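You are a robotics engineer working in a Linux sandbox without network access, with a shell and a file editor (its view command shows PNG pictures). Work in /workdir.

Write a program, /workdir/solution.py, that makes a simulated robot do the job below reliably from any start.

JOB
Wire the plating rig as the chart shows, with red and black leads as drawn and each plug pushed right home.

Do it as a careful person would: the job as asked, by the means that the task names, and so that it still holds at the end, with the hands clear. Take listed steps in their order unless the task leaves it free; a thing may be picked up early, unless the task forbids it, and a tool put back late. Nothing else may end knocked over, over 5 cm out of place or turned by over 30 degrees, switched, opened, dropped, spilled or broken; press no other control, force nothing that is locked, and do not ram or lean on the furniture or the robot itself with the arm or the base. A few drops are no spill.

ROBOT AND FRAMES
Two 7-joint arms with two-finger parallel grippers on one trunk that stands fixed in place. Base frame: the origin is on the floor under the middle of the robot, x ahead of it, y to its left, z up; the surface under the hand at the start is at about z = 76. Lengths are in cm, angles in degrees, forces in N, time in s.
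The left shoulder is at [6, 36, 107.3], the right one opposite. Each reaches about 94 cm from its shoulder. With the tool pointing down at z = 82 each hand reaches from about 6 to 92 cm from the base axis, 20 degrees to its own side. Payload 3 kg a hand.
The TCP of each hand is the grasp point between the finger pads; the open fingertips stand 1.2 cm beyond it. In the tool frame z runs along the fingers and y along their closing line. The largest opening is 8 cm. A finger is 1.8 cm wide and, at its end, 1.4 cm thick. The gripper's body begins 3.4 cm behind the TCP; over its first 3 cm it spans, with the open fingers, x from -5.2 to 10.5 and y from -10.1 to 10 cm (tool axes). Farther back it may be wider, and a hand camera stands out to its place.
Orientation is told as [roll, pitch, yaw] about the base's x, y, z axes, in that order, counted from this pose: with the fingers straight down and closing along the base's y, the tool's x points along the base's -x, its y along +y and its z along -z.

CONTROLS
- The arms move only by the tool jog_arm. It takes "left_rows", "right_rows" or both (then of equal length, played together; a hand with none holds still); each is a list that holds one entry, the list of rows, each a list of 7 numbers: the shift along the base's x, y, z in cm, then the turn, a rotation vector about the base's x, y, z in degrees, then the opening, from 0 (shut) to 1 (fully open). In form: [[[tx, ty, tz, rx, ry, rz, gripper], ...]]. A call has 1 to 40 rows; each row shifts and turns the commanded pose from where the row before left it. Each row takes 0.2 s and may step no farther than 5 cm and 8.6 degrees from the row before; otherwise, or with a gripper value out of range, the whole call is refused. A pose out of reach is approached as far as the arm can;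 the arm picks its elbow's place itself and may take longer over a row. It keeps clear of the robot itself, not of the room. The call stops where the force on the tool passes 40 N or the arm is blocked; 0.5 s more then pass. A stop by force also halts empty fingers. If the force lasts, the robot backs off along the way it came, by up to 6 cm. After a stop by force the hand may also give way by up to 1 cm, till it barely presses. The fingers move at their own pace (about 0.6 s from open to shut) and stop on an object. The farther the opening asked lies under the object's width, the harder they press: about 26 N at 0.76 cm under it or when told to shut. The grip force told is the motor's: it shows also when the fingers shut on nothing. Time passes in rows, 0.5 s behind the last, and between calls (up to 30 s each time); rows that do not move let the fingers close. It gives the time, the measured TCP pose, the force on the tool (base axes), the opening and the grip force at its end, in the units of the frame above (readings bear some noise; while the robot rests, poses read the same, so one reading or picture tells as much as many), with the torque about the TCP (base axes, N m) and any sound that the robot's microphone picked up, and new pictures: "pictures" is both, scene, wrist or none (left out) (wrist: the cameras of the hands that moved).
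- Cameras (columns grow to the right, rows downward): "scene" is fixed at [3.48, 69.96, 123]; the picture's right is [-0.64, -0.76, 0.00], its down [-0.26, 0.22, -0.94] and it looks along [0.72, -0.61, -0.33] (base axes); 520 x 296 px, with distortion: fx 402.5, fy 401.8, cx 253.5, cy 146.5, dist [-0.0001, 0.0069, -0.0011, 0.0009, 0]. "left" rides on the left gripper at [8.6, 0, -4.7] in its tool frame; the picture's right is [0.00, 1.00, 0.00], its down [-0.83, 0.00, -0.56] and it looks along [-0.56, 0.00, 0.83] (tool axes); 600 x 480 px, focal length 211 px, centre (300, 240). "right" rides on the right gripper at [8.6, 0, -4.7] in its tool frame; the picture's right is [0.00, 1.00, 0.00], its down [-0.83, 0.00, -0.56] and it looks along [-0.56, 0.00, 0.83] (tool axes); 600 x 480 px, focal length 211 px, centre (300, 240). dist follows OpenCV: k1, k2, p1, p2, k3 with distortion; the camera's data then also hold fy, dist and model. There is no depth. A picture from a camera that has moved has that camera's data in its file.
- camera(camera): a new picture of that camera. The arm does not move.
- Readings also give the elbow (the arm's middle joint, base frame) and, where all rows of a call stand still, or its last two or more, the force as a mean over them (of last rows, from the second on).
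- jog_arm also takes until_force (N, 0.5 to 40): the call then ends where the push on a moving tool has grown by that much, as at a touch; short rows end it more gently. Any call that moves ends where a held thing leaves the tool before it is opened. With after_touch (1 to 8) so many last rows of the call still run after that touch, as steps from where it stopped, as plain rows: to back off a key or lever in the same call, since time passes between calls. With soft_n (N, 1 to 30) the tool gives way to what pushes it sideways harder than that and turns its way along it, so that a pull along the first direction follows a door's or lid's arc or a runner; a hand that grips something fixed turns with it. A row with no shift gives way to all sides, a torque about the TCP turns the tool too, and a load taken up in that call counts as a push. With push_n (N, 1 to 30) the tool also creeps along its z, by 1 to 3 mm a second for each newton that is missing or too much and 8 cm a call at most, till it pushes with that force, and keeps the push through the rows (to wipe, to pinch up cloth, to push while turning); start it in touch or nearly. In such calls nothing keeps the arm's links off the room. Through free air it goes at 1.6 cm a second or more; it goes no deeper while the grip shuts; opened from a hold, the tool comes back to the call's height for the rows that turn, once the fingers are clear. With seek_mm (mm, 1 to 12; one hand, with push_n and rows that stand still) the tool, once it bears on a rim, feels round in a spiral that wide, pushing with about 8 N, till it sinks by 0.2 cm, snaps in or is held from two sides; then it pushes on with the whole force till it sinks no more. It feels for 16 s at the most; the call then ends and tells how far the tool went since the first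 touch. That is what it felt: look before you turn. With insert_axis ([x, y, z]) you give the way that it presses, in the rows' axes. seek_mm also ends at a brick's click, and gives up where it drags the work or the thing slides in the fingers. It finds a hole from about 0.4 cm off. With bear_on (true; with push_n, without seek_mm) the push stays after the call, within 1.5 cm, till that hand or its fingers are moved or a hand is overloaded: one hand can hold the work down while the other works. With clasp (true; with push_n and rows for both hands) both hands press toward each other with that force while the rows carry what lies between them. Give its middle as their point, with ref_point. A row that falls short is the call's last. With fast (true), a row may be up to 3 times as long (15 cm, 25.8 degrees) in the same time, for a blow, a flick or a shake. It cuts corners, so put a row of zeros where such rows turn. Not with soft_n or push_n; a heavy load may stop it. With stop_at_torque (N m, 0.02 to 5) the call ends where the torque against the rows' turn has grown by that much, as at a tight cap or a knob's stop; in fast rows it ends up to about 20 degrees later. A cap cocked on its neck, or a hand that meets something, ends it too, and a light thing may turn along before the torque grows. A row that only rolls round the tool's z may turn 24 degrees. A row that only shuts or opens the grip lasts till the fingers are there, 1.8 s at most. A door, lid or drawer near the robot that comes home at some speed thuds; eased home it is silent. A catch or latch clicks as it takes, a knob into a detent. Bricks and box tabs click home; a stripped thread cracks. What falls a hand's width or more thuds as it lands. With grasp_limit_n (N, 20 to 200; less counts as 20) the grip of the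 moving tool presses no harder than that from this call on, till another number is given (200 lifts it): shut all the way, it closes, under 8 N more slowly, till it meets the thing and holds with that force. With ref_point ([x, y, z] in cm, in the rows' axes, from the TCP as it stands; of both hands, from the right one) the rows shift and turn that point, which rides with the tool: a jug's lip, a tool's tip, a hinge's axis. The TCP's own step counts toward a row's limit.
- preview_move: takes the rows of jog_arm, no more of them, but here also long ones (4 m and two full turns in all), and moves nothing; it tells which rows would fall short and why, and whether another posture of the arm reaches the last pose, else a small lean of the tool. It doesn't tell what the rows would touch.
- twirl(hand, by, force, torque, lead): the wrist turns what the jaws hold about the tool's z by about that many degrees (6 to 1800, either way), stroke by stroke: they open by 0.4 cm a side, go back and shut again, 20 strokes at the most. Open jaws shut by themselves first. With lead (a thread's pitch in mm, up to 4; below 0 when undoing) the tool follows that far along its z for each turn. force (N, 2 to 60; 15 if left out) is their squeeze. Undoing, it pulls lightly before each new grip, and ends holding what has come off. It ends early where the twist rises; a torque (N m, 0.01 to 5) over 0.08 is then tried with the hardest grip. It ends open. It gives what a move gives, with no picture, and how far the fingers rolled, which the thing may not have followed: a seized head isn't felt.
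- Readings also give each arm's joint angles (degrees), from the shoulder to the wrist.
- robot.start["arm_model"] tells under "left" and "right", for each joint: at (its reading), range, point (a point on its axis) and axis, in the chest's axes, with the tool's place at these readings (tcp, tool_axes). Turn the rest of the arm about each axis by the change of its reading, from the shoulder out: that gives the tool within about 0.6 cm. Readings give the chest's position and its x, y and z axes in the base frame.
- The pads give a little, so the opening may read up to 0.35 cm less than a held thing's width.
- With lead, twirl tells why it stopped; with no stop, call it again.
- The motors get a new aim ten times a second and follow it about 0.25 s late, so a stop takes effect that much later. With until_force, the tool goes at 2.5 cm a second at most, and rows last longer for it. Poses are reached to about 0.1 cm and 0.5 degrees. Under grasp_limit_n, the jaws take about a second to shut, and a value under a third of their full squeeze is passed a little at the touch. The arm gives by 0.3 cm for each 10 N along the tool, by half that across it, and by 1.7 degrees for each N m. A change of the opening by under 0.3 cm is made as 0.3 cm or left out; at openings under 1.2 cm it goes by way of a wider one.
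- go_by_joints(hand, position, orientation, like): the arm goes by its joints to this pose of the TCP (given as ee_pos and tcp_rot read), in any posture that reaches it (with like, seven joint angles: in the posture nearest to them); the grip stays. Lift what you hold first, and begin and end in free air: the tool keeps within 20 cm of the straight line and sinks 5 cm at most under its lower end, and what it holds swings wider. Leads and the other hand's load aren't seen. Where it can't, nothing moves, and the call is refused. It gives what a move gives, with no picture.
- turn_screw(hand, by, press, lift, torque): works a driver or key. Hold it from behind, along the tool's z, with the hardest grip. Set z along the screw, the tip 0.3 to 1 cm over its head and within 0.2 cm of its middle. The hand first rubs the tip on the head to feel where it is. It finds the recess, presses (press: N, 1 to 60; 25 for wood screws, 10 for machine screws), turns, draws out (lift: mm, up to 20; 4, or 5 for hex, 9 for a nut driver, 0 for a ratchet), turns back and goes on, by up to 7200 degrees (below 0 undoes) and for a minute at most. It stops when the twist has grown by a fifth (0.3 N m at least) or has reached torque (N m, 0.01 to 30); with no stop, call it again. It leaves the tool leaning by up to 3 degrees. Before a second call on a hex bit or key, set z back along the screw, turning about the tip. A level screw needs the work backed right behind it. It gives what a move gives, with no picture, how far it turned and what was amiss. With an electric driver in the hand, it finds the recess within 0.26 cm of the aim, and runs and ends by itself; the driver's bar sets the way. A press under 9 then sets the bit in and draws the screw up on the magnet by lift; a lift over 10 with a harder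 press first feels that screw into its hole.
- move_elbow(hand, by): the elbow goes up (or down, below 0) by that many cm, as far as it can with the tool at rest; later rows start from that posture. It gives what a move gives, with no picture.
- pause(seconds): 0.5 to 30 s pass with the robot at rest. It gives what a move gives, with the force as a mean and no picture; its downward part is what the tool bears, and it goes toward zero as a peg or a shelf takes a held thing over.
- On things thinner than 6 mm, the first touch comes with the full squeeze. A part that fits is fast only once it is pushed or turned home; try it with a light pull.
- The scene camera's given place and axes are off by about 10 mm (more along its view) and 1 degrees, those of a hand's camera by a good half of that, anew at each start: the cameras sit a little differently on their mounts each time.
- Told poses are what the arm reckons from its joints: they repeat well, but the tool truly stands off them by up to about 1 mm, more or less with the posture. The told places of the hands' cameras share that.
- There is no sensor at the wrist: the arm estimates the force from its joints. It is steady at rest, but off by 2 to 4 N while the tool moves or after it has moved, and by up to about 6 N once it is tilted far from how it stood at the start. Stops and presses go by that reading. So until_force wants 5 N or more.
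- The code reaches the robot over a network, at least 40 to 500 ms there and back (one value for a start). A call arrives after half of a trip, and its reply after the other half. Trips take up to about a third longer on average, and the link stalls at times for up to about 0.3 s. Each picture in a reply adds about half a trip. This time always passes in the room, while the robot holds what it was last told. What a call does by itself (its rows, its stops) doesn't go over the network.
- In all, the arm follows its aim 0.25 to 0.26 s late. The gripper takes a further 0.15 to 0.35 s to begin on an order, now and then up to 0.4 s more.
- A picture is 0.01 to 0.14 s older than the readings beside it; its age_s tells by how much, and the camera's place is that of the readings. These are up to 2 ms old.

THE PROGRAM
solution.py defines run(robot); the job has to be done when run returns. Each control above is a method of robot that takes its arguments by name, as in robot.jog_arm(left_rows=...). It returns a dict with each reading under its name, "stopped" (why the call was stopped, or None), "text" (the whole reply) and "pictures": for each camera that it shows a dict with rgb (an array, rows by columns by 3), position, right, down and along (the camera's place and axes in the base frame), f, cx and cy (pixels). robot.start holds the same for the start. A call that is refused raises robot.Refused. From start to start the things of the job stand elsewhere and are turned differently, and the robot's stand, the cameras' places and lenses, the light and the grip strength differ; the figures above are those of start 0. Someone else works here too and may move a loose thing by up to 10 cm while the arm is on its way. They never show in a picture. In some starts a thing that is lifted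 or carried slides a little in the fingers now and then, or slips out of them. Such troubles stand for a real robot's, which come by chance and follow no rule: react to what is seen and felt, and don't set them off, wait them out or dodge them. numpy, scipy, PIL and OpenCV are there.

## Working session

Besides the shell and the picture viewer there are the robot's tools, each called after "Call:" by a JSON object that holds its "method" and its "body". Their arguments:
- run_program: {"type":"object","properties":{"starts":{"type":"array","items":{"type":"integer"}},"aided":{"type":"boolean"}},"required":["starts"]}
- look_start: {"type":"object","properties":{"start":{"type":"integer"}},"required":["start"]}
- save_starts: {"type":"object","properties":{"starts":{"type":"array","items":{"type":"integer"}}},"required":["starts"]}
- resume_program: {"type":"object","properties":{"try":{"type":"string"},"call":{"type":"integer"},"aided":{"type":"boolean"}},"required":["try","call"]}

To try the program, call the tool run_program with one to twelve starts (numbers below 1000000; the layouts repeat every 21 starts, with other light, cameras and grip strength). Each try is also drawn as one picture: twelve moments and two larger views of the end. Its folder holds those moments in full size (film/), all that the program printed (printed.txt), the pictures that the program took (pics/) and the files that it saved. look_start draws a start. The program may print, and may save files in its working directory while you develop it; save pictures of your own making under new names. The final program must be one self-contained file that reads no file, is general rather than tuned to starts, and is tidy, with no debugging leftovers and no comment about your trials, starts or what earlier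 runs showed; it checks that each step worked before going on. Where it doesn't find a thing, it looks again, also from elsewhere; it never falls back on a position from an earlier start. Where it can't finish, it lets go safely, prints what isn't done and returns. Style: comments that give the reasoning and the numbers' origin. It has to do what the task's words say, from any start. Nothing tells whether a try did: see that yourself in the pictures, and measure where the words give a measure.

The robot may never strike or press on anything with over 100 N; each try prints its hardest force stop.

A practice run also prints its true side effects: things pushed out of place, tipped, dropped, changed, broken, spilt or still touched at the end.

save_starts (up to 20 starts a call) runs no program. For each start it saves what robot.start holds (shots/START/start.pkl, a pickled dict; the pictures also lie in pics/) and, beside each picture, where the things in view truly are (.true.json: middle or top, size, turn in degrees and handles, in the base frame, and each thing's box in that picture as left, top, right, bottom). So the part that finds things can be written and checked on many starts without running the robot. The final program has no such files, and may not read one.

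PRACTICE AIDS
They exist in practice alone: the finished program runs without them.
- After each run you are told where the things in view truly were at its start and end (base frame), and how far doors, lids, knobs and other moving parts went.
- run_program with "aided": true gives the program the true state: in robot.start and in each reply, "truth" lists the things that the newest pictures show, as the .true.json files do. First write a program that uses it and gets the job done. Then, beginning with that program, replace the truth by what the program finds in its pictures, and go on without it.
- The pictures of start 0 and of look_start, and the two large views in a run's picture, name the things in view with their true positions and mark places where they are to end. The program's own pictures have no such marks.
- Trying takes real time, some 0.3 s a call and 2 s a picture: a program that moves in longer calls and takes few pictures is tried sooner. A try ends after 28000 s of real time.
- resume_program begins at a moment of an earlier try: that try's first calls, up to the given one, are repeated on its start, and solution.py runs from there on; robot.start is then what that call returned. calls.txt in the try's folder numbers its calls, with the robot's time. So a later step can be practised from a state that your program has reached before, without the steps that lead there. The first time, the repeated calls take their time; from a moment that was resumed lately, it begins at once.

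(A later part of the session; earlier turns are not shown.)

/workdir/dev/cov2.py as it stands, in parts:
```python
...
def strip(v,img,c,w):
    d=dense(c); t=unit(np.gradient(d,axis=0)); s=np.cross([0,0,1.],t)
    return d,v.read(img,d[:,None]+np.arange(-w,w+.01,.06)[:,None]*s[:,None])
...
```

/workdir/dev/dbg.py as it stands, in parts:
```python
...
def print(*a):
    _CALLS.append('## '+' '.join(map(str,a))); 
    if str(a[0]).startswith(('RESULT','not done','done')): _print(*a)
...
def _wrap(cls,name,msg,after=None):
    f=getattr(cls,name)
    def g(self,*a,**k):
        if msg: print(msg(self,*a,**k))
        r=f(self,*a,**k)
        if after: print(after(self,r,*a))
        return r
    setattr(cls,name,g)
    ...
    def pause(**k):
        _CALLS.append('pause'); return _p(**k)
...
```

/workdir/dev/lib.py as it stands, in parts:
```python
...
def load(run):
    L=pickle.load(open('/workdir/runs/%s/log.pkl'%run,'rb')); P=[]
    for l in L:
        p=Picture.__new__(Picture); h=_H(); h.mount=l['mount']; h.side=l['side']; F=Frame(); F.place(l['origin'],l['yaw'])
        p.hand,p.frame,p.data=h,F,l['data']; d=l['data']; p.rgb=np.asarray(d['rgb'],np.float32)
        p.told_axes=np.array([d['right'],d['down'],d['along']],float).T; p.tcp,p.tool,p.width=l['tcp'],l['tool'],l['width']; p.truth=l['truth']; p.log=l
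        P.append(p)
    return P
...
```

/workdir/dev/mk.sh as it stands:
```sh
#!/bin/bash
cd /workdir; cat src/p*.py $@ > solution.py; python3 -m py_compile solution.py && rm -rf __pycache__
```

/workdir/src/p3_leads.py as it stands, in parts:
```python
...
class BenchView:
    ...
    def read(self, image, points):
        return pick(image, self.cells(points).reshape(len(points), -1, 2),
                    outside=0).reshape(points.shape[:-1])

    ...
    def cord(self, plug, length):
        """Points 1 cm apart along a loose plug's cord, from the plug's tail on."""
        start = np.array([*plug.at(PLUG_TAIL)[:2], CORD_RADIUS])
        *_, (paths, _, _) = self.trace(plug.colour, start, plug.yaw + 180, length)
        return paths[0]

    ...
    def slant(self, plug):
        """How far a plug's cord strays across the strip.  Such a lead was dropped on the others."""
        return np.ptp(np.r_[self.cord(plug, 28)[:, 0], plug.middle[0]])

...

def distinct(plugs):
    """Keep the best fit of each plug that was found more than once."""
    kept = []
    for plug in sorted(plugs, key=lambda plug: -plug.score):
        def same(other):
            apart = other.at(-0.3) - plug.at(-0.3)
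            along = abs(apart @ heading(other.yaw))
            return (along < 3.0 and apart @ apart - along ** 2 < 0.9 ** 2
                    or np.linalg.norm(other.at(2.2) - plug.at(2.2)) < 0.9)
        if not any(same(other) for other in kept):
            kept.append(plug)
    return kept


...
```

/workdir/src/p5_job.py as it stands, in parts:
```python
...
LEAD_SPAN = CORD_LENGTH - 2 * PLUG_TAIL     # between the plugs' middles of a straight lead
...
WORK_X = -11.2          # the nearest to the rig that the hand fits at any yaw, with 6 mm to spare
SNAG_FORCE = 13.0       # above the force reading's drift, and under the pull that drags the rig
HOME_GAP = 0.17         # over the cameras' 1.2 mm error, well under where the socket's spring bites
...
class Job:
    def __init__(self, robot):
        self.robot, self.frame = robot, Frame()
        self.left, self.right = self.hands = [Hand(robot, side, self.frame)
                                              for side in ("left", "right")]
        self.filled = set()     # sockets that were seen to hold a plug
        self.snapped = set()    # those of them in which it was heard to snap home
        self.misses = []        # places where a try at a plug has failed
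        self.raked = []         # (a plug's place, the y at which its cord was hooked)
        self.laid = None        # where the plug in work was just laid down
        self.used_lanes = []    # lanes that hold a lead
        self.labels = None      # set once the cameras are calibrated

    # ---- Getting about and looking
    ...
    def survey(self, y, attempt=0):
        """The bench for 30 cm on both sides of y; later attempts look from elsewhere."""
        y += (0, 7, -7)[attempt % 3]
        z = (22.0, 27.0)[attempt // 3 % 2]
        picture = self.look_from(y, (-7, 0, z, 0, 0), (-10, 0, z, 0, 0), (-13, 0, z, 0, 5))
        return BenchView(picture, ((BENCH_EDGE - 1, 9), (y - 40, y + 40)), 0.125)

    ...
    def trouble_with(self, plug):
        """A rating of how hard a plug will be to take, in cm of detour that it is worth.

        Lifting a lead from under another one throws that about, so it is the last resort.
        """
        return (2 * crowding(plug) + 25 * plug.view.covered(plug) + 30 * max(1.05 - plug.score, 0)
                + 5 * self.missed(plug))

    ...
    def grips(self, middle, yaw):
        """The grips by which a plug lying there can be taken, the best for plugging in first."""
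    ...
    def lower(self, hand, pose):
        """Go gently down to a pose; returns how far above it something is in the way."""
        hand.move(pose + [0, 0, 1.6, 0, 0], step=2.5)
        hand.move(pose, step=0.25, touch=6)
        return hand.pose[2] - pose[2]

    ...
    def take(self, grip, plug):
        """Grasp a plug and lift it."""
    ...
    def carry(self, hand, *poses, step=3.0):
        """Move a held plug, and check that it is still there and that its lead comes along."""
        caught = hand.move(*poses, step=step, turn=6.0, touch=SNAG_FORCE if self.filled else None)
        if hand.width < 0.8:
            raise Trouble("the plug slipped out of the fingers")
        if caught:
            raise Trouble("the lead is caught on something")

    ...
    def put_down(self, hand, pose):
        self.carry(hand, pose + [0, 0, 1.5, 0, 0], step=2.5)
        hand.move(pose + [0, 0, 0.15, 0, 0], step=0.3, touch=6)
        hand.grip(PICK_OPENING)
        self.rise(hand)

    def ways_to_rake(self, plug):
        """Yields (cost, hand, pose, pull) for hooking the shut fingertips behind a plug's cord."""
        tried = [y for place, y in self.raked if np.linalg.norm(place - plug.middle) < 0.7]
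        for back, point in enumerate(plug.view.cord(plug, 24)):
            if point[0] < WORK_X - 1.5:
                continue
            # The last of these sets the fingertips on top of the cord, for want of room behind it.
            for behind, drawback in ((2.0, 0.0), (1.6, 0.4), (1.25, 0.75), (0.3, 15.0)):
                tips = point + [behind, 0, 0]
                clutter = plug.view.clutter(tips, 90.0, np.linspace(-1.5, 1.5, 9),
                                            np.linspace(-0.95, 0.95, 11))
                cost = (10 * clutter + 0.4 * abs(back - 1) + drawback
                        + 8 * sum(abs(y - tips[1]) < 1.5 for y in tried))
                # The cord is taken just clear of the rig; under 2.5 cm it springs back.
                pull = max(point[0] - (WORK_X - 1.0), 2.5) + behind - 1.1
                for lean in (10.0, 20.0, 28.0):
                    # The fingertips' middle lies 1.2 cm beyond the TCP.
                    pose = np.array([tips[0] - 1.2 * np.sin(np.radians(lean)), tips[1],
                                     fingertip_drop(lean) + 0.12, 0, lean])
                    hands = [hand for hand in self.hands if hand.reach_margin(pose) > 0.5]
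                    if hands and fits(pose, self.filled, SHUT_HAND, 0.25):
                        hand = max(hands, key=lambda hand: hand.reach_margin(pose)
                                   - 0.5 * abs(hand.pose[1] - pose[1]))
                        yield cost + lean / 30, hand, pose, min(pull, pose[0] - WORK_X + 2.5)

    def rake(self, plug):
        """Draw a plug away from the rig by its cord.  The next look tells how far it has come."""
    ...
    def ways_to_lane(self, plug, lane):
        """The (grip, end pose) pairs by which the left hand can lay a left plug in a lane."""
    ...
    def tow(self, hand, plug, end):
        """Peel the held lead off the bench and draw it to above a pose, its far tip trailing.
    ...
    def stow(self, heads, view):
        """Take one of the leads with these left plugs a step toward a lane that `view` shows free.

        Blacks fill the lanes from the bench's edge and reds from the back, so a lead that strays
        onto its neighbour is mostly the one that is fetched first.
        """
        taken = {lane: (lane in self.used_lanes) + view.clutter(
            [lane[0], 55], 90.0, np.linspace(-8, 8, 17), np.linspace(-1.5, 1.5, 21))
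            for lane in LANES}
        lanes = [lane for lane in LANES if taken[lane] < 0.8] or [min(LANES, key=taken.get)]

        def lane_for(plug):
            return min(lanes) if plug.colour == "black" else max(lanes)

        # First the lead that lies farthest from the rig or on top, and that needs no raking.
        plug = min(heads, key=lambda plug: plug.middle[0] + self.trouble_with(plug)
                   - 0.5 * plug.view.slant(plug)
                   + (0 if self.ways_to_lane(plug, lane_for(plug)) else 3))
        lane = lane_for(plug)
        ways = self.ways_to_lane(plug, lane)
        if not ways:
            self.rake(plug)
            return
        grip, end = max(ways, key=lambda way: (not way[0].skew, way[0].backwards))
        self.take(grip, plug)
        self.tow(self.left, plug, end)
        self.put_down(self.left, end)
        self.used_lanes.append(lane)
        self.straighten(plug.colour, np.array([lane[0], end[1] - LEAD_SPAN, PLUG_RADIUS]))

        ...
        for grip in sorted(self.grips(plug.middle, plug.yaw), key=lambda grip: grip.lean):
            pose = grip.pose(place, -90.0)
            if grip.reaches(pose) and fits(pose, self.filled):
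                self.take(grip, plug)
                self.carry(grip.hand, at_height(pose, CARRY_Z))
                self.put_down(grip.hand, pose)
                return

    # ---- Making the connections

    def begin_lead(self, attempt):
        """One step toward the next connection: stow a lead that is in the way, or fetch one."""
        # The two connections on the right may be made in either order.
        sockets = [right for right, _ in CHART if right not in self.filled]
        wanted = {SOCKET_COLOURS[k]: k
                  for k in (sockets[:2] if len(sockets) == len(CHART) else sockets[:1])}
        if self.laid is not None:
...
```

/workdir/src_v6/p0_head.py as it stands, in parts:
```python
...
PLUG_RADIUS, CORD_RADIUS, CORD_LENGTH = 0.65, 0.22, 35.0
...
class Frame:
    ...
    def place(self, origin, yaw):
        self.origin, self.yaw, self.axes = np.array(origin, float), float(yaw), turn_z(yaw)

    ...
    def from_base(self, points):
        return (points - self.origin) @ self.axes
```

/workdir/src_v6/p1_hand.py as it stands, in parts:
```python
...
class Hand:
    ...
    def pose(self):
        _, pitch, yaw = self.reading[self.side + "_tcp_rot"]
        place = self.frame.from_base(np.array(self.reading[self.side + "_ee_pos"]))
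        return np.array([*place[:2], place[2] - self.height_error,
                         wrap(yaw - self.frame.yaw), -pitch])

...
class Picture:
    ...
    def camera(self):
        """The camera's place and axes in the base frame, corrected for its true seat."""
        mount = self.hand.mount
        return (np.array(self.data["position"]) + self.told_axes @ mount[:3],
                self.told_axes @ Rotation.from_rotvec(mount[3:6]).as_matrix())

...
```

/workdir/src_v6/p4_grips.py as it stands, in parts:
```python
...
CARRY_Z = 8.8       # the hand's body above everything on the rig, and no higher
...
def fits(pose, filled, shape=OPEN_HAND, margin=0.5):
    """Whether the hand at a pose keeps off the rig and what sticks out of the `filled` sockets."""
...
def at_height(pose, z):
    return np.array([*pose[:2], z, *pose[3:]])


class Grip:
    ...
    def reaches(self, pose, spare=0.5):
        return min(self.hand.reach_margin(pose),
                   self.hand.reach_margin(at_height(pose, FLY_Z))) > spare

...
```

```bash
cd /workdir; cat dev/towdbg.py dev/resume.py; grep -n -B3 -A32 '^## taking b(-10.9' runs/040_start6060/trace.txt | cut -c1-150 | head -50; sed -n 75,110p runs/040_start6060/calls.txt | cut -c1-120; cat src/p4_grips.py
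```

```text
_carry1=Job.carry
def _tell(self,tag):
    T={}
    for cam in ('scene','left','right'):
        for t in self.robot.camera(camera=cam).get('truth') or []:
            if t['name']=='black plug': 
                c=tuple(np.round(self.frame.from_base(np.array(t['centre'])),1).tolist()); T[c[1]//1.5,c[0]//1.5]=c
    _print(tag,np.round(self.left.pose,1).tolist(),sorted(T.values(),key=lambda c:c[1]))
def _carry(self,hand,*poses,**k):
    for p in poses:
        _carry1(self,hand,p,**k); _tell(self,'carry')
Job.carry=_carry
def _straighten(self,*a):
    _tell(self,'down'); self.robot.pause(seconds=3); _tell(self,'later'); raise SystemExit
Job.straighten=_straighten
_tow1=Job.tow
_run1=run
def run(robot):
    try: _run1(robot)
    except SystemExit: pass

_run2=run
def run(robot):
    if 'left' not in (robot.start.get('pictures') or {}) or 'right' not in robot.start['pictures']:
        s0=_pk.load(open('/workdir/shots/12/start.pkl','rb')) if 'arm_model' not in robot.start else None
        pics={c:robot.camera(camera=c)['pictures'][c] for c in ('left','right')}
        robot.start['pictures']=pics
        if s0:
            for k in ('arm_model','chest position','chest axes'): robot.start.setdefault(k,s0[k])
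    _run2(robot)
73-left n7 {} -> [-7.02, 13.96, 21.97, -0.08, -0.1] w2.57 F[-1.6, 1.3, -0.9] t121.1   J[11, 30, 6, 91, -4, 60, 18]
74-look left #15
75-## plugs: r(-4.9,12.6) 86 s1.55 c1.00 U L, r(-10.2,15.3) 86 s1.54 c1.00 U L, b(-7.5,23.1) 94 s1.54 c0.00 L, b(-10.9,26.5) 88 s1.57 c0.01 L, r(-3.6,
76:## taking b(-10.9,26.5) 88 s1.57 c0.01 left lean 0 back 1 skew 0
77-left n12 {} -> [-10.76, 26.24, 12.43, -92.45, 0.1] w2.57 F[0.0, -1.3, 0.8] t126.8   J[-11, 28, 18, 110, -12, 44, -78]
78-look left #16
79-left n1 {} -> [-10.83, 26.4, 8.88, -91.75, -0.0] w2.57 F[-0.7, -0.9, -0.9] t127.9   J[-10, 32, 17, 110, -14, 40, -77]
80-left n3 {} -> [-10.84, 26.34, 3.36, -91.85, 0.1] w2.57 F[-1.5, -1.1, 0.4] t129.1   J[-8, 38, 15, 109, -16, 34, -75]
81-left n7 {'until_force': 6} -> [-10.79, 26.32, 1.69, -91.85, -0.0] w2.57 F[-0.1, -0.3, -1.0] t131.0   J[-8, 41, 14, 108, -17, 34, -75]
82-left n3 {} -> [-10.79, 26.32, 1.68, -91.85, -0.0] w1.15 F[0.0, -0.3, -1.0] t132.7   J[-8, 41, 14, 108, -17, 34, -75]
83-left n4 {} -> [-10.79, 26.35, 8.8, -91.85, -0.3] w1.15 F[-0.7, -1.5, -0.8] t134.0   J[-10, 32, 17, 110, -14, 40, -76]
84-## towing to [-15.   85.7   1.7 -90.    0. ]
85-left n14 {} -> [-12.58, 5.87, 34.47, -90.25, 0.3] w1.15 F[0.4, -0.9, -1.2] t137.5   J[3, 21, 26, 87, -9, 73, -60]
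86-left n8 {} -> [-13.02, 13.69, 34.49, -89.85, -0.0] w1.15 F[-1.0, -1.4, -0.8] t139.7   J[-3, 14, 24, 96, -6, 71, -68]
87-pause
88-look left #17
89-## edge black 0.00
90-left n40 {} -> [-15.1, 60.73, 33.22, -89.85, 0.1] w1.15 F[-0.9, 0.0, -0.9] t150.9  ['thud, thud, thud'] J[-29, 16, 4, 95, -1, 70, -115]
91-left n33 {} -> [-15.05, 84.26, 8.78, -89.85, -0.0] w1.15 F[-0.2, -2.1, -0.7] t158.2   J[-43, 57, 2, 63, -2, 60, -130]
92-left n3 {} -> [-15.0, 85.71, 3.25, -89.95, -0.0] w1.15 F[-2.4, -0.5, 0.5] t159.4   J[-43, 66, 2, 55, -2, 59, -131]
93-left n5 {'until_force': 6} -> [-15.02, 85.68, 1.89, -89.95, -0.0] w1.15 F[-1.4, 0.3, 0.7] t161.0   J[-43, 67, 2, 54, -2, 58, -131]
94-left n3 {} -> [-15.02, 85.69, 1.9, -89.95, -0.0] w2.64 F[-1.4, 0.2, 0.9] t162.6   J[-43, 67, 2, 54, -2, 58, -131]
95-left n3 {} -> [-15.04, 85.7, 12.42, -89.85, -0.0] w2.64 F[-0.8, -1.8, 0.8] t163.7  ['thud, thud'] J[-44, 57, 2, 58, -2, 65, -131]
96-left n12 {} -> [-7.02, 40.02, 22.06, -0.15, -0.2] w2.64 F[-2.3, -0.5, 1.4] t166.7   J[-2, 25, -5, 98, 2, 58, -7]
97-look left #18
98-left n2 {} -> [-6.96, 44.85, 21.96, -0.33, -0.2] w2.64 F[-2.5, -1.2, 0.7] t168.0   J[-5, 26, -6, 96, 3, 58, -12]
99-look left #19
100-left n7 {} -> [-6.95, 14.06, 22.1, 0.05, -0.0] w2.64 F[-0.8, 0.4, 0.3] t170.2   J[15, 29, 1, 91, -1, 60, 17]
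101-look left #20
102-## plugs: r(-4.9,12.7) 86 s1.56 c0.20 L, r(-17.7,14.2) 118 s1.54 c0.06 L, r(-3.6,34.4) -90 s1.52 c0.13, r(-3.6,74.9) 100 s1.51 c0.37 L
103-## taking r(-17.7,14.2) 118 s1.54 c0.06 left lean 0 back 1 skew 0
104-left n8 {} -> [-17.58, 13.97, 12.5, -61.93, 0.4] w2.64 F[-0.6, -0.5, 0.1] t173.8   J[7, 22, 12, 119, -6, 39, -39]
105-look left #21
106-left n1 {} -> [-17.46, 14.01, 8.8, -63.83, -0.1] w2.64 F[-2.1, -0.3, 0.6] t174.7   J[8, 26, 11, 119, -8, 36, -39]
107-left n3 {} -> [-17.52, 14.18, 3.36, -63.83, -0.2] w2.64 F[-0.5, -0.9, 1.2] t176.0   J[9, 33, 10, 118, -10, 30, -38]
108-left n7 {'until_force': 6} -> [-17.49, 14.12, 1.72, -64.33, -0.1] w2.64 F[-1.2, -1.2, 1.2] t177.9   J[11, 35, 8, 117, -10, 28, -39]
75 132.7 s jog_arm
76 134.0 s jog_arm
77 137.5 s jog_arm
78 139.7 s jog_arm
79 142.2 s pause
80 142.3 s camera
81 150.9 s jog_arm
82 158.2 s jog_arm
83 159.4 s jog_arm
84 161.0 s jog_arm
85 162.6 s jog_arm
86 163.7 s jog_arm
87 166.7 s jog_arm
88 166.8 s camera
89 168.0 s jog_arm
90 168.1 s camera
91 170.2 s jog_arm
92 170.2 s camera
93 173.8 s jog_arm
94 173.8 s camera
95 174.7 s jog_arm
96 176.0 s jog_arm
97 177.9 s jog_arm
98 179.3 s jog_arm
99 180.7 s jog_arm
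100 184.1 s jog_arm
101 186.7 s jog_arm
102 189.2 s pause
103 189.3 s camera
104 197.9 s jog_arm
105 205.9 s jog_arm
106 207.1 s jog_arm
107 208.7 s jog_arm
108 210.2 s jog_arm
109 211.4 s jog_arm
110 214.4 s jog_arm


# --------------------------------------------------------------------------------------------
# Where a hand fits, and how it can hold a plug

FLY_Z = 12.5        # fingertips above everything on the rig
CARRY_Z = 8.8       # the hand's body above everything on the rig, and no higher
PICK_OPENING = 2.6  # 6 mm to spare on each side of a plug
PLUG_LEAN = 22.0    # the least lean at which the hand stays off the instruments at a socket


def fingertip_drop(lean):
    """How far the fingers' lowest corner lies under the TCP."""
    return 1.23 * np.cos(np.radians(lean)) + 0.87 * np.sin(np.radians(abs(lean)))


def hand_shape(opening):
    """Points that fill the hand, in the tool's axes."""
    half = opening / 2
    parts = [(-0.9, 0.9, half + 1.4, -1.0, 1.2), (-1.1, 1.1, half + 2.7, -3.4, -1.0),   # fingers
             (-2.5, 2.5, 10.1, -9.0, -3.4),                                             # body
             (-5.2, -2.5, 2.5, -9.0, -4.3), (2.5, 10.5, 2.5, -9.0, -5.0)]     # bracket, camera
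    return np.concatenate([
        np.stack(np.meshgrid(*[np.linspace(a, b, int((b - a) / 1.2) + 2) for a, b in
                               ((x0, x1), (-y, y), (z0, z1))]), -1).reshape(-1, 3)
        for x0, x1, y, z0, z1 in parts])


OPEN_HAND, SHUT_HAND = hand_shape(PICK_OPENING), hand_shape(0.0)


def fits(pose, filled, shape=OPEN_HAND, margin=0.5):
    """Whether the hand at a pose keeps off the rig and what sticks out of the `filled` sockets."""
    x, y, z = (shape @ tool_axes(*pose[3:]).T + pose[:3]).T
    # The plug, and its stiff cord, which is still 3 cm above the bench at 8.5 cm from the rig.
    plugs = [(front, SOCKETS[k, 1] - 0.7, SOCKETS[k, 1] + 0.7, top)
             for k in filled for front, top in ((-4.5, SOCKET_Z + 0.7), (-8.5, 3.2))]
    return not any(((x > front - margin) & (y > right - margin) & (y < left + margin)
                    & (z < top + margin)).any() for front, right, left, top in OBSTACLES + plugs)


def at_height(pose, z):
    return np.array([*pose[:2], z, *pose[3:]])


class Grip:
    """A way to hold a plug.

    Only a leaning grip with the pin away from the camera can plug it in.  An upright grip keeps
    the fingertips above the height of a cord, so that it never pinches a neighbouring lead.
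    With `skew` the hand comes down turned by that much, and the plug turns as the fingers shut.
    """

    def __init__(self, hand, lean=PLUG_LEAN, backwards=False, skew=0.0):
        self.hand, self.lean, self.backwards, self.skew = hand, lean, backwards, skew
        # For plugging, the pads take the body's rear half and so stay off the instrument's front.
        self.along = -1.1 if lean else -0.3
        # The TCP's height over the plug's axis.
        self.rise = fingertip_drop(lean) + (0.1 if lean else 2 * CORD_RADIUS + 0.06) - PLUG_RADIUS

    def pose(self, middle, yaw):
        """The hand's pose when the held plug is level at that place and yaw."""
        place = np.array(middle) + self.along * heading(yaw) + [0, 0, self.rise]
        return np.array([*place, wrap(yaw + 180 * self.backwards), self.lean])

    def taking_pose(self, middle, yaw):
        return self.pose([*middle[:2], PLUG_RADIUS], yaw) + [0, 0, 0, self.skew, 0]

    def socket_pose(self, socket, gap):
        """The hand's pose when the plug's body is `gap` short of a socket."""
        return self.pose(SOCKETS[socket] - [BODY_FRONT + gap, 0, 0], 0.0)

    def reaches(self, pose, spare=0.5):
        return min(self.hand.reach_margin(pose),
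                   self.hand.reach_margin(at_height(pose, FLY_Z))) > spare

    def serves(self, socket):
        return self.lean > 0 and self.reaches(self.socket_pose(socket, 0.0), 1.0)


def crowding(plug):
    """0 to 1: how much lies where the fingers have to come down and shut beside a plug."""
    asides = np.arange(1.0, PICK_OPENING / 2 + 1.55, 0.15)
    return plug.view.clutter(plug.middle, plug.yaw, np.linspace(-2.4, 0.6, 9),
                             np.r_[-asides, asides])
```

```bash
cd /workdir; cat src/p0_head.py src/p1_hand.py
```

```text
"""Wire the plating rig with five banana leads, as its chart shows.

Plan
  1. Find the rig, and use its ten sockets as a target to calibrate both hand cameras.  From
     then on, follow the rig by its lettering: it stands loose and slides under a firm push.
  2. Clear the strip in front of the rig, where the leads lie side by side or across each other:
     all but one are towed into lanes on the free bench to the left.  The hand is 20 cm wide,
     so leads close to the rig are first raked away from it.
  3. Make the connections from right to left, fetching one lead at a time.  In this order no
     finished loop of cord comes to lie on a plug that is still to be picked up.
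  4. Listen for each plug's snap and look at it after letting go; at the end look at all ten again.

Every step begins with a new look at the bench, so a lead that was moved or has slipped out of
the fingers is simply taken from where it now lies.

Lengths are in cm, angles in degrees, forces in N.  Unless told otherwise, places are in the
rig's frame: origin on the bench under the middle of the instruments' fronts, x into the
sockets, y to the left, z up.  A hand's pose is (x, y, z, yaw, lean): the fingers point down,
lean forward by `lean`, and `yaw` is the way in which a plug held between them points.
"""
import cv2
import numpy as np
from scipy.optimize import least_squares
from scipy.spatial.transform import Rotation

# The rig.  Its sizes were triangulated from hand-camera pictures.
SOCKET_NAMES = ["SWITCH BOX OUT", "SWITCH BOX IN", "POWER SUPPLY PLUS", "POWER SUPPLY MINUS",
                "AMMETER IN", "AMMETER OUT", "RHEOSTAT OUT", "RHEOSTAT IN",
                "TANK ANODE", "TANK CATHODE"]
SOCKET_COLOURS = ["red", "red", "red", "black", "red", "red", "black", "black", "red", "black"]
SOCKET_Z = 3.72
SOCKETS = np.array([[0, y, SOCKET_Z] for y in
                    (26.7, 22.1, 15.2, 10.6, 3.4, -1.2, -6.8, -11.4, -19.57, -24.17)])
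RING_RADIUS = 0.9
RIG_HALF_LENGTH = 30.0
BENCH_EDGE = -20.0
# What the hand must keep off, as (x from, y from, y to, top): the board, the five instruments,
# the toggle switch, the rheostat's knob, the tank's rods, and the chart and clutter behind.
OBSTACLES = [(-0.4, -30.0, 30.0, 0.7),
             (0.0, 20.2, 28.5, 6.8), (0.0, 7.2, 18.6, 8.8), (0.0, -3.2, 5.5, 9.8),
             (0.0, -13.1, -4.9, 6.8), (0.0, -28.6, -14.7, 6.8),
             (2.0, 22.0, 27.0, 9.5), (1.8, -11.5, -6.5, 9.0), (0.9, -28.6, -14.7, 10.2),
             (9.5, -200.0, 200.0, 30.0)]

# A plug, along its axis from its middle: strain relief, body, brass pin.
PLUG_TAIL, BODY_REAR, BODY_FRONT, PIN_TIP = -2.9, -1.9, 1.3, 2.9
PIN_LENGTH = PIN_TIP - BODY_FRONT
PLUG_RADIUS, CORD_RADIUS, CORD_LENGTH = 0.65, 0.22, 35.0

FULL_OPENING = 8.0
TOOL_DOWN = np.diag([-1.0, 1.0, -1.0])     # the tool's axes at zero roll, pitch and yaw


class Trouble(Exception):
    """A step did not work; the caller may look again and retry."""


def turn_z(angle):
    return Rotation.from_euler("z", angle, degrees=True).as_matrix()


def tool_axes(yaw, lean):
    return Rotation.from_euler("yz", [-lean, yaw], degrees=True).as_matrix() @ TOOL_DOWN


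def heading(yaw):
    """Level unit vector(s) for yaw angle(s)."""
    yaw = np.radians(yaw)
    return np.stack([np.cos(yaw), np.sin(yaw), np.zeros_like(yaw)], -1)


def wrap(angle):
    return (angle + 180.0) % 360.0 - 180.0


def unit(v):
    return v / np.linalg.norm(v, axis=-1, keepdims=True)


class Frame:
    """Where the rig stands in the robot's base frame."""

    def __init__(self):
        self.place(np.zeros(3), 0.0)

    def place(self, origin, yaw):
        self.origin, self.yaw, self.axes = np.array(origin, float), float(yaw), turn_z(yaw)

    def to_base(self, points):
        return points @ self.axes.T + self.origin

    def from_base(self, points):
        return (points - self.origin) @ self.axes


# --------------------------------------------------------------------------------------------
# Hands and their pictures

class Hand:
    """One arm with its gripper and camera, moved in the rig's frame."""

    # From the arm model: shoulder to wrist with the arm stretched, the wrist's offset from the
    # last joint's axis, and how far the TCP lies along that axis.
    STRETCH, WRIST_OFFSET, TOOL_LENGTH = 71.9, 8.8, 20.7

    def __init__(self, robot, side, frame):
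        self.robot, self.side, self.frame = robot, side, frame
        self.sign = 1 if side == "left" else -1
        model = robot.start["arm_model"][side]
        self.shoulder = (np.array(robot.start["chest position"])
                         + np.array(model["point"][0]) @ np.array(robot.start["chest axes"]))
        self.roll_range = model["range"][6]
        self.reading = robot.start
        self.opening = self.width
        # The camera's true seat: shift (cm) and turn (rad) in its own axes, focal length ratio.
        self.mount = np.zeros(7)
        self.height_error = 0.0     # what the arm reckons too high, as felt on the bench
        self.snapped = False        # whether a plug was heard to snap home

    @property
    def width(self):
        return self.reading[self.side + "_grip_width"]

    @property
    def pose(self):
        _, pitch, yaw = self.reading[self.side + "_tcp_rot"]
        place = self.frame.from_base(np.array(self.reading[self.side + "_ee_pos"]))
        return np.array([*place[:2], place[2] - self.height_error,
                         wrap(yaw - self.frame.yaw), -pitch])

    @property
    def axes(self):
        """The tool's measured axes (columns), with what little roll it has."""
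        turn = Rotation.from_euler("xyz", self.reading[self.side + "_tcp_rot"], degrees=True)
        return self.frame.axes.T @ turn.as_matrix() @ TOOL_DOWN

    @property
    def twisted(self):
        """The arm picks its elbow's place itself.  Over many moves the elbow creeps outward and
        down, as the upper arm's roll tells, until a shoulder joint meets its stop."""
        return abs(self.reading[self.side + "_joint angles"][2]) > 45

    def untwist(self):
        """Go back to the posture that the arm had at first; the hand may swing by 20 cm."""
        try:
            self.reading = self.robot.go_by_joints(
                hand=self.side, position=self.reading[self.side + "_ee_pos"],
                orientation=self.reading[self.side + "_tcp_rot"],
                like=self.robot.start[self.side + "_joint angles"])
        except self.robot.Refused:
            self.reading = self.robot.move_elbow(hand=self.side, by=30)

    def reach_margin(self, pose):
        """Spare reach at a pose in cm; 10 degrees to the wrist's stop count as 1 cm."""
        axes = self.frame.axes @ tool_axes(*pose[3:])
        hub = self.frame.to_base(np.array(pose[:3])) - self.TOOL_LENGTH * axes[:, 2]
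        back = self.shoulder - hub
        across = unit(back - (back @ axes[:, 2]) * axes[:, 2])
        stretch = np.linalg.norm(back - self.WRIST_OFFSET * across)
        roll = self.sign * np.degrees(np.arctan2(across @ axes[:, 1], across @ axes[:, 0]))
        return min(self.STRETCH - stretch, (self.roll_range[1] - roll) / 10,
                   (roll - self.roll_range[0]) / 10)

    def move(self, *poses, opening=None, step=4.5, turn=8.0, touch=None):
        """Go through the poses in straight lines, `step` cm or `turn` degrees a row.

        With `touch` (N) the move ends where it meets that force, and True is returned then.
        Any other stop raises Trouble.
        """
        if opening is not None:
            self.opening = opening
        last, axes, rows = self.pose, self.axes, []
        for goal in np.array(poses, float):
            way = goal - last
            count = max(np.linalg.norm(way[:3]) / step, np.linalg.norm(way[3:]) / turn, 1)
            count = int(np.ceil(count))
            for i in range(1, count + 1):
                next_axes = tool_axes(*(last + way * i / count)[3:])
                spin = Rotation.from_matrix(next_axes @ axes.T).as_rotvec(degrees=True)
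                rows.append([*(self.frame.axes @ way[:3] / count), *(self.frame.axes @ spin)])
                axes = next_axes
            last = goal
        for first in range(0, len(rows), 40):
            stopped = self._jog(rows[first:first + 40], **({"until_force": touch} if touch else {}))
            if stopped and touch:
                return True
            if stopped:
                raise Trouble(f"the {self.side} hand {stopped}")
        if np.linalg.norm(self.pose[:3] - last[:3]) > 1.0:
            raise Trouble(f"the {self.side} hand fell short of its goal")
        return False

    def shift(self, x=0.0, y=0.0, z=0.0, **options):
        return self.move(self.pose + [x, y, z, 0, 0], **options)

    def grip(self, opening):
        """Set the fingers and give them time; returns the width that they stop at."""
        self.opening = opening
        self._jog([[0.0] * 6] * 3)
        return self.width

    def seek(self, radius_mm, force):
        """Feel round for a hole while pushing along the rig's x."""
        self._jog([[0.0] * 6] * 3, seek_mm=radius_mm, push_n=force,
                  insert_axis=[*map(float, self.frame.axes[:, 0])])

    def thrust(self, x):
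        """Aim briskly at a place farther along the rig's x, then ease off.

        The arm is a spring of about 33 N/cm, so the aim limits both the force and how far the
        rig can be shoved.  Aiming 1 mm up keeps the leaning hand from bearing down on the pin.
        """
        stopped = self._jog([[*(self.frame.axes @ [x - self.pose[0], 0, 0.1]), 0, 0, 0], [0.0] * 6])
        if not stopped:
            self._jog([[*(self.frame.axes @ [min(self.pose[0] - x + 0.1, 0), 0, -0.1]), 0, 0, 0]])

    def _jog(self, rows, **options):
        opening = float(np.clip(self.opening / FULL_OPENING, 0, 1))
        options[self.side + "_rows"] = [[[*map(float, row), opening] for row in rows]]
        try:
            self.reading = self.robot.jog_arm(pictures="none", **options)
        except self.robot.Refused as refusal:
            raise Trouble(f"a move was refused: {refusal}")
        self.snapped |= "snap" in str(self.reading.get("heard"))
        return self.reading["stopped"]

    def look(self):
        return Picture(self, self.robot.camera(camera=self.side)["pictures"][self.side])


class Picture:
    """A hand camera's picture, which can be sampled at places in the rig's frame."""

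    def __init__(self, hand, data):
        self.hand, self.frame, self.data = hand, hand.frame, data
        self.rgb = np.asarray(data["rgb"], np.float32)
        self.told_axes = np.array([data["right"], data["down"], data["along"]], float).T
        self.tcp = self.frame.to_base(hand.pose[:3])
        self.tool, self.width = self.frame.axes @ hand.axes, hand.width

    def camera(self):
        """The camera's place and axes in the base frame, corrected for its true seat."""
        mount = self.hand.mount
        return (np.array(self.data["position"]) + self.told_axes @ mount[:3],
                self.told_axes @ Rotation.from_rotvec(mount[3:6]).as_matrix())

    @property
    def eye(self):
        return self.frame.from_base(self.camera()[0])

    def project_base(self, points):
        place, axes = self.camera()
        seen = (points - place) @ axes
        scale = self.data["f"] * (1 + self.hand.mount[6]) / np.maximum(seen[..., 2:], 1e-3)
        return seen[..., :2] * scale + [self.data["cx"], self.data["cy"]]

    def project(self, points):
        return self.project_base(self.frame.to_base(points))

    def unhidden(self):
        """1 where the picture shows the room, 0 where it shows the hand itself."""
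        mask = np.ones(self.rgb.shape[:2], np.float32)
        half = self.width / 2
        # Each finger's outline with 2 mm to spare, and the underside of the hand's body.
        parts = [[(x, side * (half + y), z) for x in (-1.2, 1.2)
                  for y, z in ((-0.2, 1.4), (1.7, 1.4), (-0.2, -3.6), (3.0, -3.6))]
                 for side in (-1, 1)]
        parts.append([(x, y, z) for x in (2.6,) for y in (-12, 12) for z in (-3.2, -7.0)])
        for corners in parts:
            pixels = self.project_base(np.array(corners) @ self.tool.T + self.tcp)
            cv2.fillConvexPoly(mask, cv2.convexHull(np.int32(np.round(pixels))), 0)
        return mask

    def sample(self, points):
        """Colours at a 2-D array of places, and whether each of them is in view."""
        pixels = self.project(points)
        return pick(self.rgb, pixels), pick(self.unhidden(), pixels, outside=0) > 0.99


def pick(image, pixels, outside=None):
    """Interpolate an image at a 2-D array of (column, row) places."""
    pixels = np.clip(pixels, -1e4, 1e4).astype(np.float32)
    border = cv2.BORDER_REPLICATE if outside is None else cv2.BORDER_CONSTANT
    return cv2.remap(image, pixels, None, cv2.INTER_LINEAR, borderMode=border,
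                     borderValue=outside or 0)


def redness(rgb):
    """About 0.6 on the red plastic in any light, and 0 or less on grey, yellow, green or blue."""
    return (rgb[..., 0] - rgb[..., 1:].max(-1)) / (rgb.max(-1) + 12)


def peak(scores, within=True):
    """Where a 2-D array is largest, to a fraction of a cell; None if that is no true summit."""
    row, column = np.unravel_index(np.where(within, scores, -np.inf).argmax(), scores.shape)
    if not (0 < row < scores.shape[0] - 1 and 0 < column < scores.shape[1] - 1):
        return None
    lines = scores[row - 1:row + 2, column], scores[row, column - 1:column + 2]
    if np.max(lines) > scores[row, column]:
        return None
    return np.array([row, column]) + [(a - c) / (2 * (a - 2 * b + c) - 1e-9) for a, b, c in lines]
```

```bash
cd /workdir; cat > dev/exp12.py <<'EOF'

import pickle as _pk
def _setup(robot,run,k):
    l=_pk.load(open('/workdir/runs/%s/log.pkl'%run,'rb'))[k]
    s0=_pk.load(open('/workdir/shots/12/start.pkl','rb'))
    for key in ('arm_model','chest position','chest axes'): robot.start.setdefault(key,s0[key])
    j=Job(robot); j.frame.place(l['origin'],l['yaw']); j.left.mount=l['mount']; j.left.opening=0.0
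    return j
def _tell(self,tag,cams=('scene','left')):
    T={}
    for cam in cams:
        for t in self.robot.camera(camera=cam).get('truth') or []:
            if t['name']=='black plug':
                c=tuple(np.round(self.frame.from_base(np.array(t['centre'])),1).tolist()); T[c[1]//1.5,c[0]//1.5]=c
    print(tag,np.round(self.left.pose[:3],1).tolist(),sorted(T.values(),key=lambda c:c[1]))
def run(robot):
    j=_setup(robot,'040_start6060',16); h=j.left
    _tell(j,'start')
    top=np.array([-12.6,5.8,34.5,-90,0])
    j.carry(h,at_height(0.7*h.pose+0.3*top,25.0),top,step=2.5); _tell(j,'top')
    j.carry(h,[-13,13.7,34.5,-90,0],step=1.0); robot.pause(seconds=2); _tell(j,'entry')
    for y in (18,22,26,30,36,44):
        j.carry(h,[-13-2*(y-13.7)/44,y,34.5,-90,0],step=1.2); _tell(j,'y')
EOF
dev/mk.sh dev/exp12.py
```

```text
(no output)
```

Call:
{"method": "resume_program", "body": {"try": "040_start6060", "call": 76, "aided": true}}

```text
start 6060: the program ran to its end; ended at 153 s after 27 calls; force stops 0; side effects: pl black3 a is still touched; picture: runs/041_start6060/film.png
truly, at the start (base frame, cm): red lead middle [62.3, 3.2, 76.3]; red plug middle [61.8, 23.4, 76.6], turned 1.0 degrees; red plug middle [62.2, -17.0, 76.7], turned 177.0 degrees; black lead middle [66.8, 9.4, 76.4]; black plug middle [67.6, 29.6, 76.6], turned -3.0 degrees; black plug middle [65.3, -10.8, 76.6], turned 177.0 degrees; red lead middle [67.6, -1.9, 76.3]; red plug middle [68.7, 18.3, 76.6], turned 177.0 degrees; red plug middle [66.6, -22.1, 76.6], turned -2.0 degrees; black lead middle [69.7, 6.0, 76.5]; black plug middle [70.9, 25.9, 76.6], turned 1.0 degrees; black plug middle [62.2, -12.1, 77.2], turned 146.0 degrees; red lead middle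 [72.7, -4.4, 76.3]; red plug middle [74.1, 15.7, 76.6], turned 176.0 degrees; red plug middle [71.5, -24.6, 76.6], turned -5.0 degrees; wiring chart middle [94.2, 29.5, 89.6], turned -90.0 degrees
truly, at the end (base frame, cm): red lead middle [75.7, 57.5, 76.3]; red plug middle [75.4, 37.3, 76.6], turned 1.0 degrees; black lead middle [63.1, 37.7, 94.5]; black plug middle [64.6, 47.2, 109.6], turned 9.0 degrees; black plug middle [61.2, 28.7, 77.6], turned -145.0 degrees; red lead middle [67.0, -2.0, 76.5]; red plug middle [67.1, 18.2, 76.6], turned -1.0 degrees; red plug middle [65.4, -22.1, 76.7], turned 176.0 degrees; black lead middle [59.8, 31.2, 70.0]; black plug middle [71.6, 28.5, 77.0], turned -85.0 degrees; black plug middle [57.4, 31.9, 51.2], turned 30.0 degrees; red lead middle [72.7, -4.4, 76.3]; red plug middle [74.0, 15.7, 76.7], turned 172.0 degrees; red plug middle [71.4, -24.6, 76.7], turned 1.0 degrees; wiring chart middle [94.2, 29.5, 89.6], turned -90.0 degrees
start [-10.8, 26.4, 8.6] [(-16.2, -13.5, 0.7), (-13.2, -12.7, 0.6), (-7.9, 23.6, 0.6), (-10.8, 26.7, 7.7)]
top [-12.7, 5.9, 34.6] [(-16.0, -12.2, 1.3), (-13.2, -10.7, 1.5), (-12.7, 6.2, 33.6), (-8.0, 25.1, 0.6)]
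entry [-13.1, 13.6, 34.5] [(-17.0, -10.1, 1.5), (-13.5, -7.6, 2.1), (-13.1, 14.0, 33.5), (-8.2, 25.0, 0.6)]
y [-13.2, 18.0, 34.5] [(-23.4, -6.9, -3.9), (-14.5, 0.4, 1.7), (-14.8, 1.6, 1.6), (-13.2, 18.4, 33.6), (-8.2, 25.3, 0.6)]
y [-13.4, 22.0, 34.4] [(-18.7, 4.3, 1.6), (-20.4, 4.3, -20.9), (-20.4, 4.5, -20.9), (-10.7, 18.5, 0.9), (-13.4, 22.4, 33.4)]
y [-13.5, 26.1, 34.5] [(-18.4, 7.8, 1.6), (-21.1, 8.0, -21.3), (-9.3, 20.3, 0.9), (-13.6, 26.4, 33.5)]
y [-13.8, 30.0, 34.6] [(-18.1, 13.3, 1.4), (-21.7, 15.4, -23.5), (-7.6, 22.3, 0.9), (-13.8, 30.3, 33.6)]
y [-13.9, 36.0, 34.5] [(-18.0, 17.7, 1.6), (-18.1, 17.9, 1.5), (-21.5, 19.8, -23.8), (-6.7, 23.4, 0.9), (-13.9, 36.4, 33.5)]
y [-14.3, 44.0, 34.5] [(-7.3, 25.5, 0.9), (-17.8, 25.7, 1.5), (-21.5, 29.0, -24.8), (-14.3, 44.4, 33.5)]
```

```bash
cd /workdir; cp -r src src_v7; python3 - <<'EOF'
import re
p='src/p3_leads.py'; s=open(p).read()
s=s.replace('''def distinct(plugs):''','''def lies_across(upper, lower):
    """Whether one plug's cord lies over the far end of another's of the same colour.

    Colour does not tell which is on top there; it is the one that strays more across the strip.
    """
    if upper is lower or upper.colour != lower.colour:
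        return False
    over, under = (plug.view.cord(plug, round(CORD_LENGTH) + 1) for plug in (upper, lower))
    meets = np.linalg.norm(under[:, None] - over, axis=-1).min(1) < 1.0
    return meets.argmax() > 0.8 * CORD_LENGTH and np.ptp(over[:, 0]) > np.ptp(under[:, 0]) + 3


def distinct(plugs):''')
open(p,'w').write(s)
p='src/p5_job.py'; s=open(p).read()
s=s.replace('''        self.used_lanes = []    # lanes that hold a lead
''','''        self.used_lanes = []    # lanes that hold a lead
        self.aside = None       # where a plug waits till the lead on top of its cord is gone
''')
old=s[s.index("        # First the lead that lies farthest from the rig or on top"):s.index("    # ---- Making the connections")]
new='''        def waits(plug):
            return self.aside is not None and np.linalg.norm(plug.middle - self.aside) < 2.0

        # First the lead that lies farthest from the rig or on top, and that needs no raking.
        plug = min(heads, key=lambda plug: plug.middle[0] + self.trouble_with(plug)
                   + 25 * waits(plug) - 0.5 * plug.view.slant(plug)
                   + (0 if self.ways_to_lane(plug, lane_for(plug)) else 3))
        if self.aside is None and any(lies_across(other, plug) for other in heads):
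            # Its far plug would hook that cord and sweep it off the bench.  So it only makes room
            # for raking the other; 1 cm to the left takes up the slack that lifting it leaves.
            self.aside = np.array([min(plug.middle[0], ASIDE_X), plug.middle[1] + 1, PLUG_RADIUS])
            self.move_plug(plug, self.aside, 90.0)
            return
        lane = lane_for(plug)
        ways = self.ways_to_lane(plug, lane)
        if not ways:
            self.rake(plug)
            return
        grip, end = max(ways, key=lambda way: (not way[0].skew, way[0].backwards))
        self.take(grip, plug)
        self.tow(self.left, plug, end)
        self.put_down(self.left, end)
        self.used_lanes.append(lane)
        self.aside = None
        self.straighten(plug.colour, np.array([lane[0], end[1] - LEAD_SPAN, PLUG_RADIUS]))

    def straighten(self, colour, place):
        """Put the right-hand plug of a lead just stowed in its place, if it has strayed."""
        plugs = [plug for plug in self.survey(40).plugs(self.filled)
                 if plug.colour == colour and plug.yaw < 0]
        plug = min(plugs, key=lambda plug: abs(plug.middle[1] - place[1] - 0.5), default=None)
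        if plug and abs(plug.middle[1] - place[1]) <= 6 and abs(plug.middle[0] - place[0]) >= 1.2:
            self.move_plug(plug, place, -90.0)

'''
s=s.replace(old,new)
s=s.replace('''    def ways_to_rake(self, plug):''','''    def move_plug(self, plug, place, yaw):
        """Lay a plug down at a place close by, if a hand gets at both."""
        for grip in sorted(self.grips(plug.middle, plug.yaw), key=lambda grip: grip.lean):
            pose = grip.pose(place, yaw)
            if grip.reaches(pose) and fits(pose, self.filled):
                self.take(grip, plug)
                self.carry(grip.hand, at_height(pose, CARRY_Z))
                self.put_down(grip.hand, pose)
                return

    def ways_to_rake(self, plug):''')
s=s.replace('''SNAG_FORCE = 13.0 ''','''ASIDE_X = -15.8         # a finger's width beyond where a raked plug comes to lie
SNAG_FORCE = 13.0 ''')
open(p,'w').write(s)
EOF
cat > dev/stopat.py <<'EOF'

class _Stop(BaseException): pass
def _ins(self,grip,k): raise _Stop()
Job.insert=_ins
_run5=run
def run(robot):
    try: _run5(robot)
    except _Stop: pass
EOF
cat >> dev/dbg.py <<'EOF'
_wrap(Job,'move_plug',lambda s,p,q,y:'moving to %s'%np.round(q,1))
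EOF
awk 'length>100' src/*.py; dev/mk.sh dev/dbg.py dev/stopat.py
```

```text
(no output)
```

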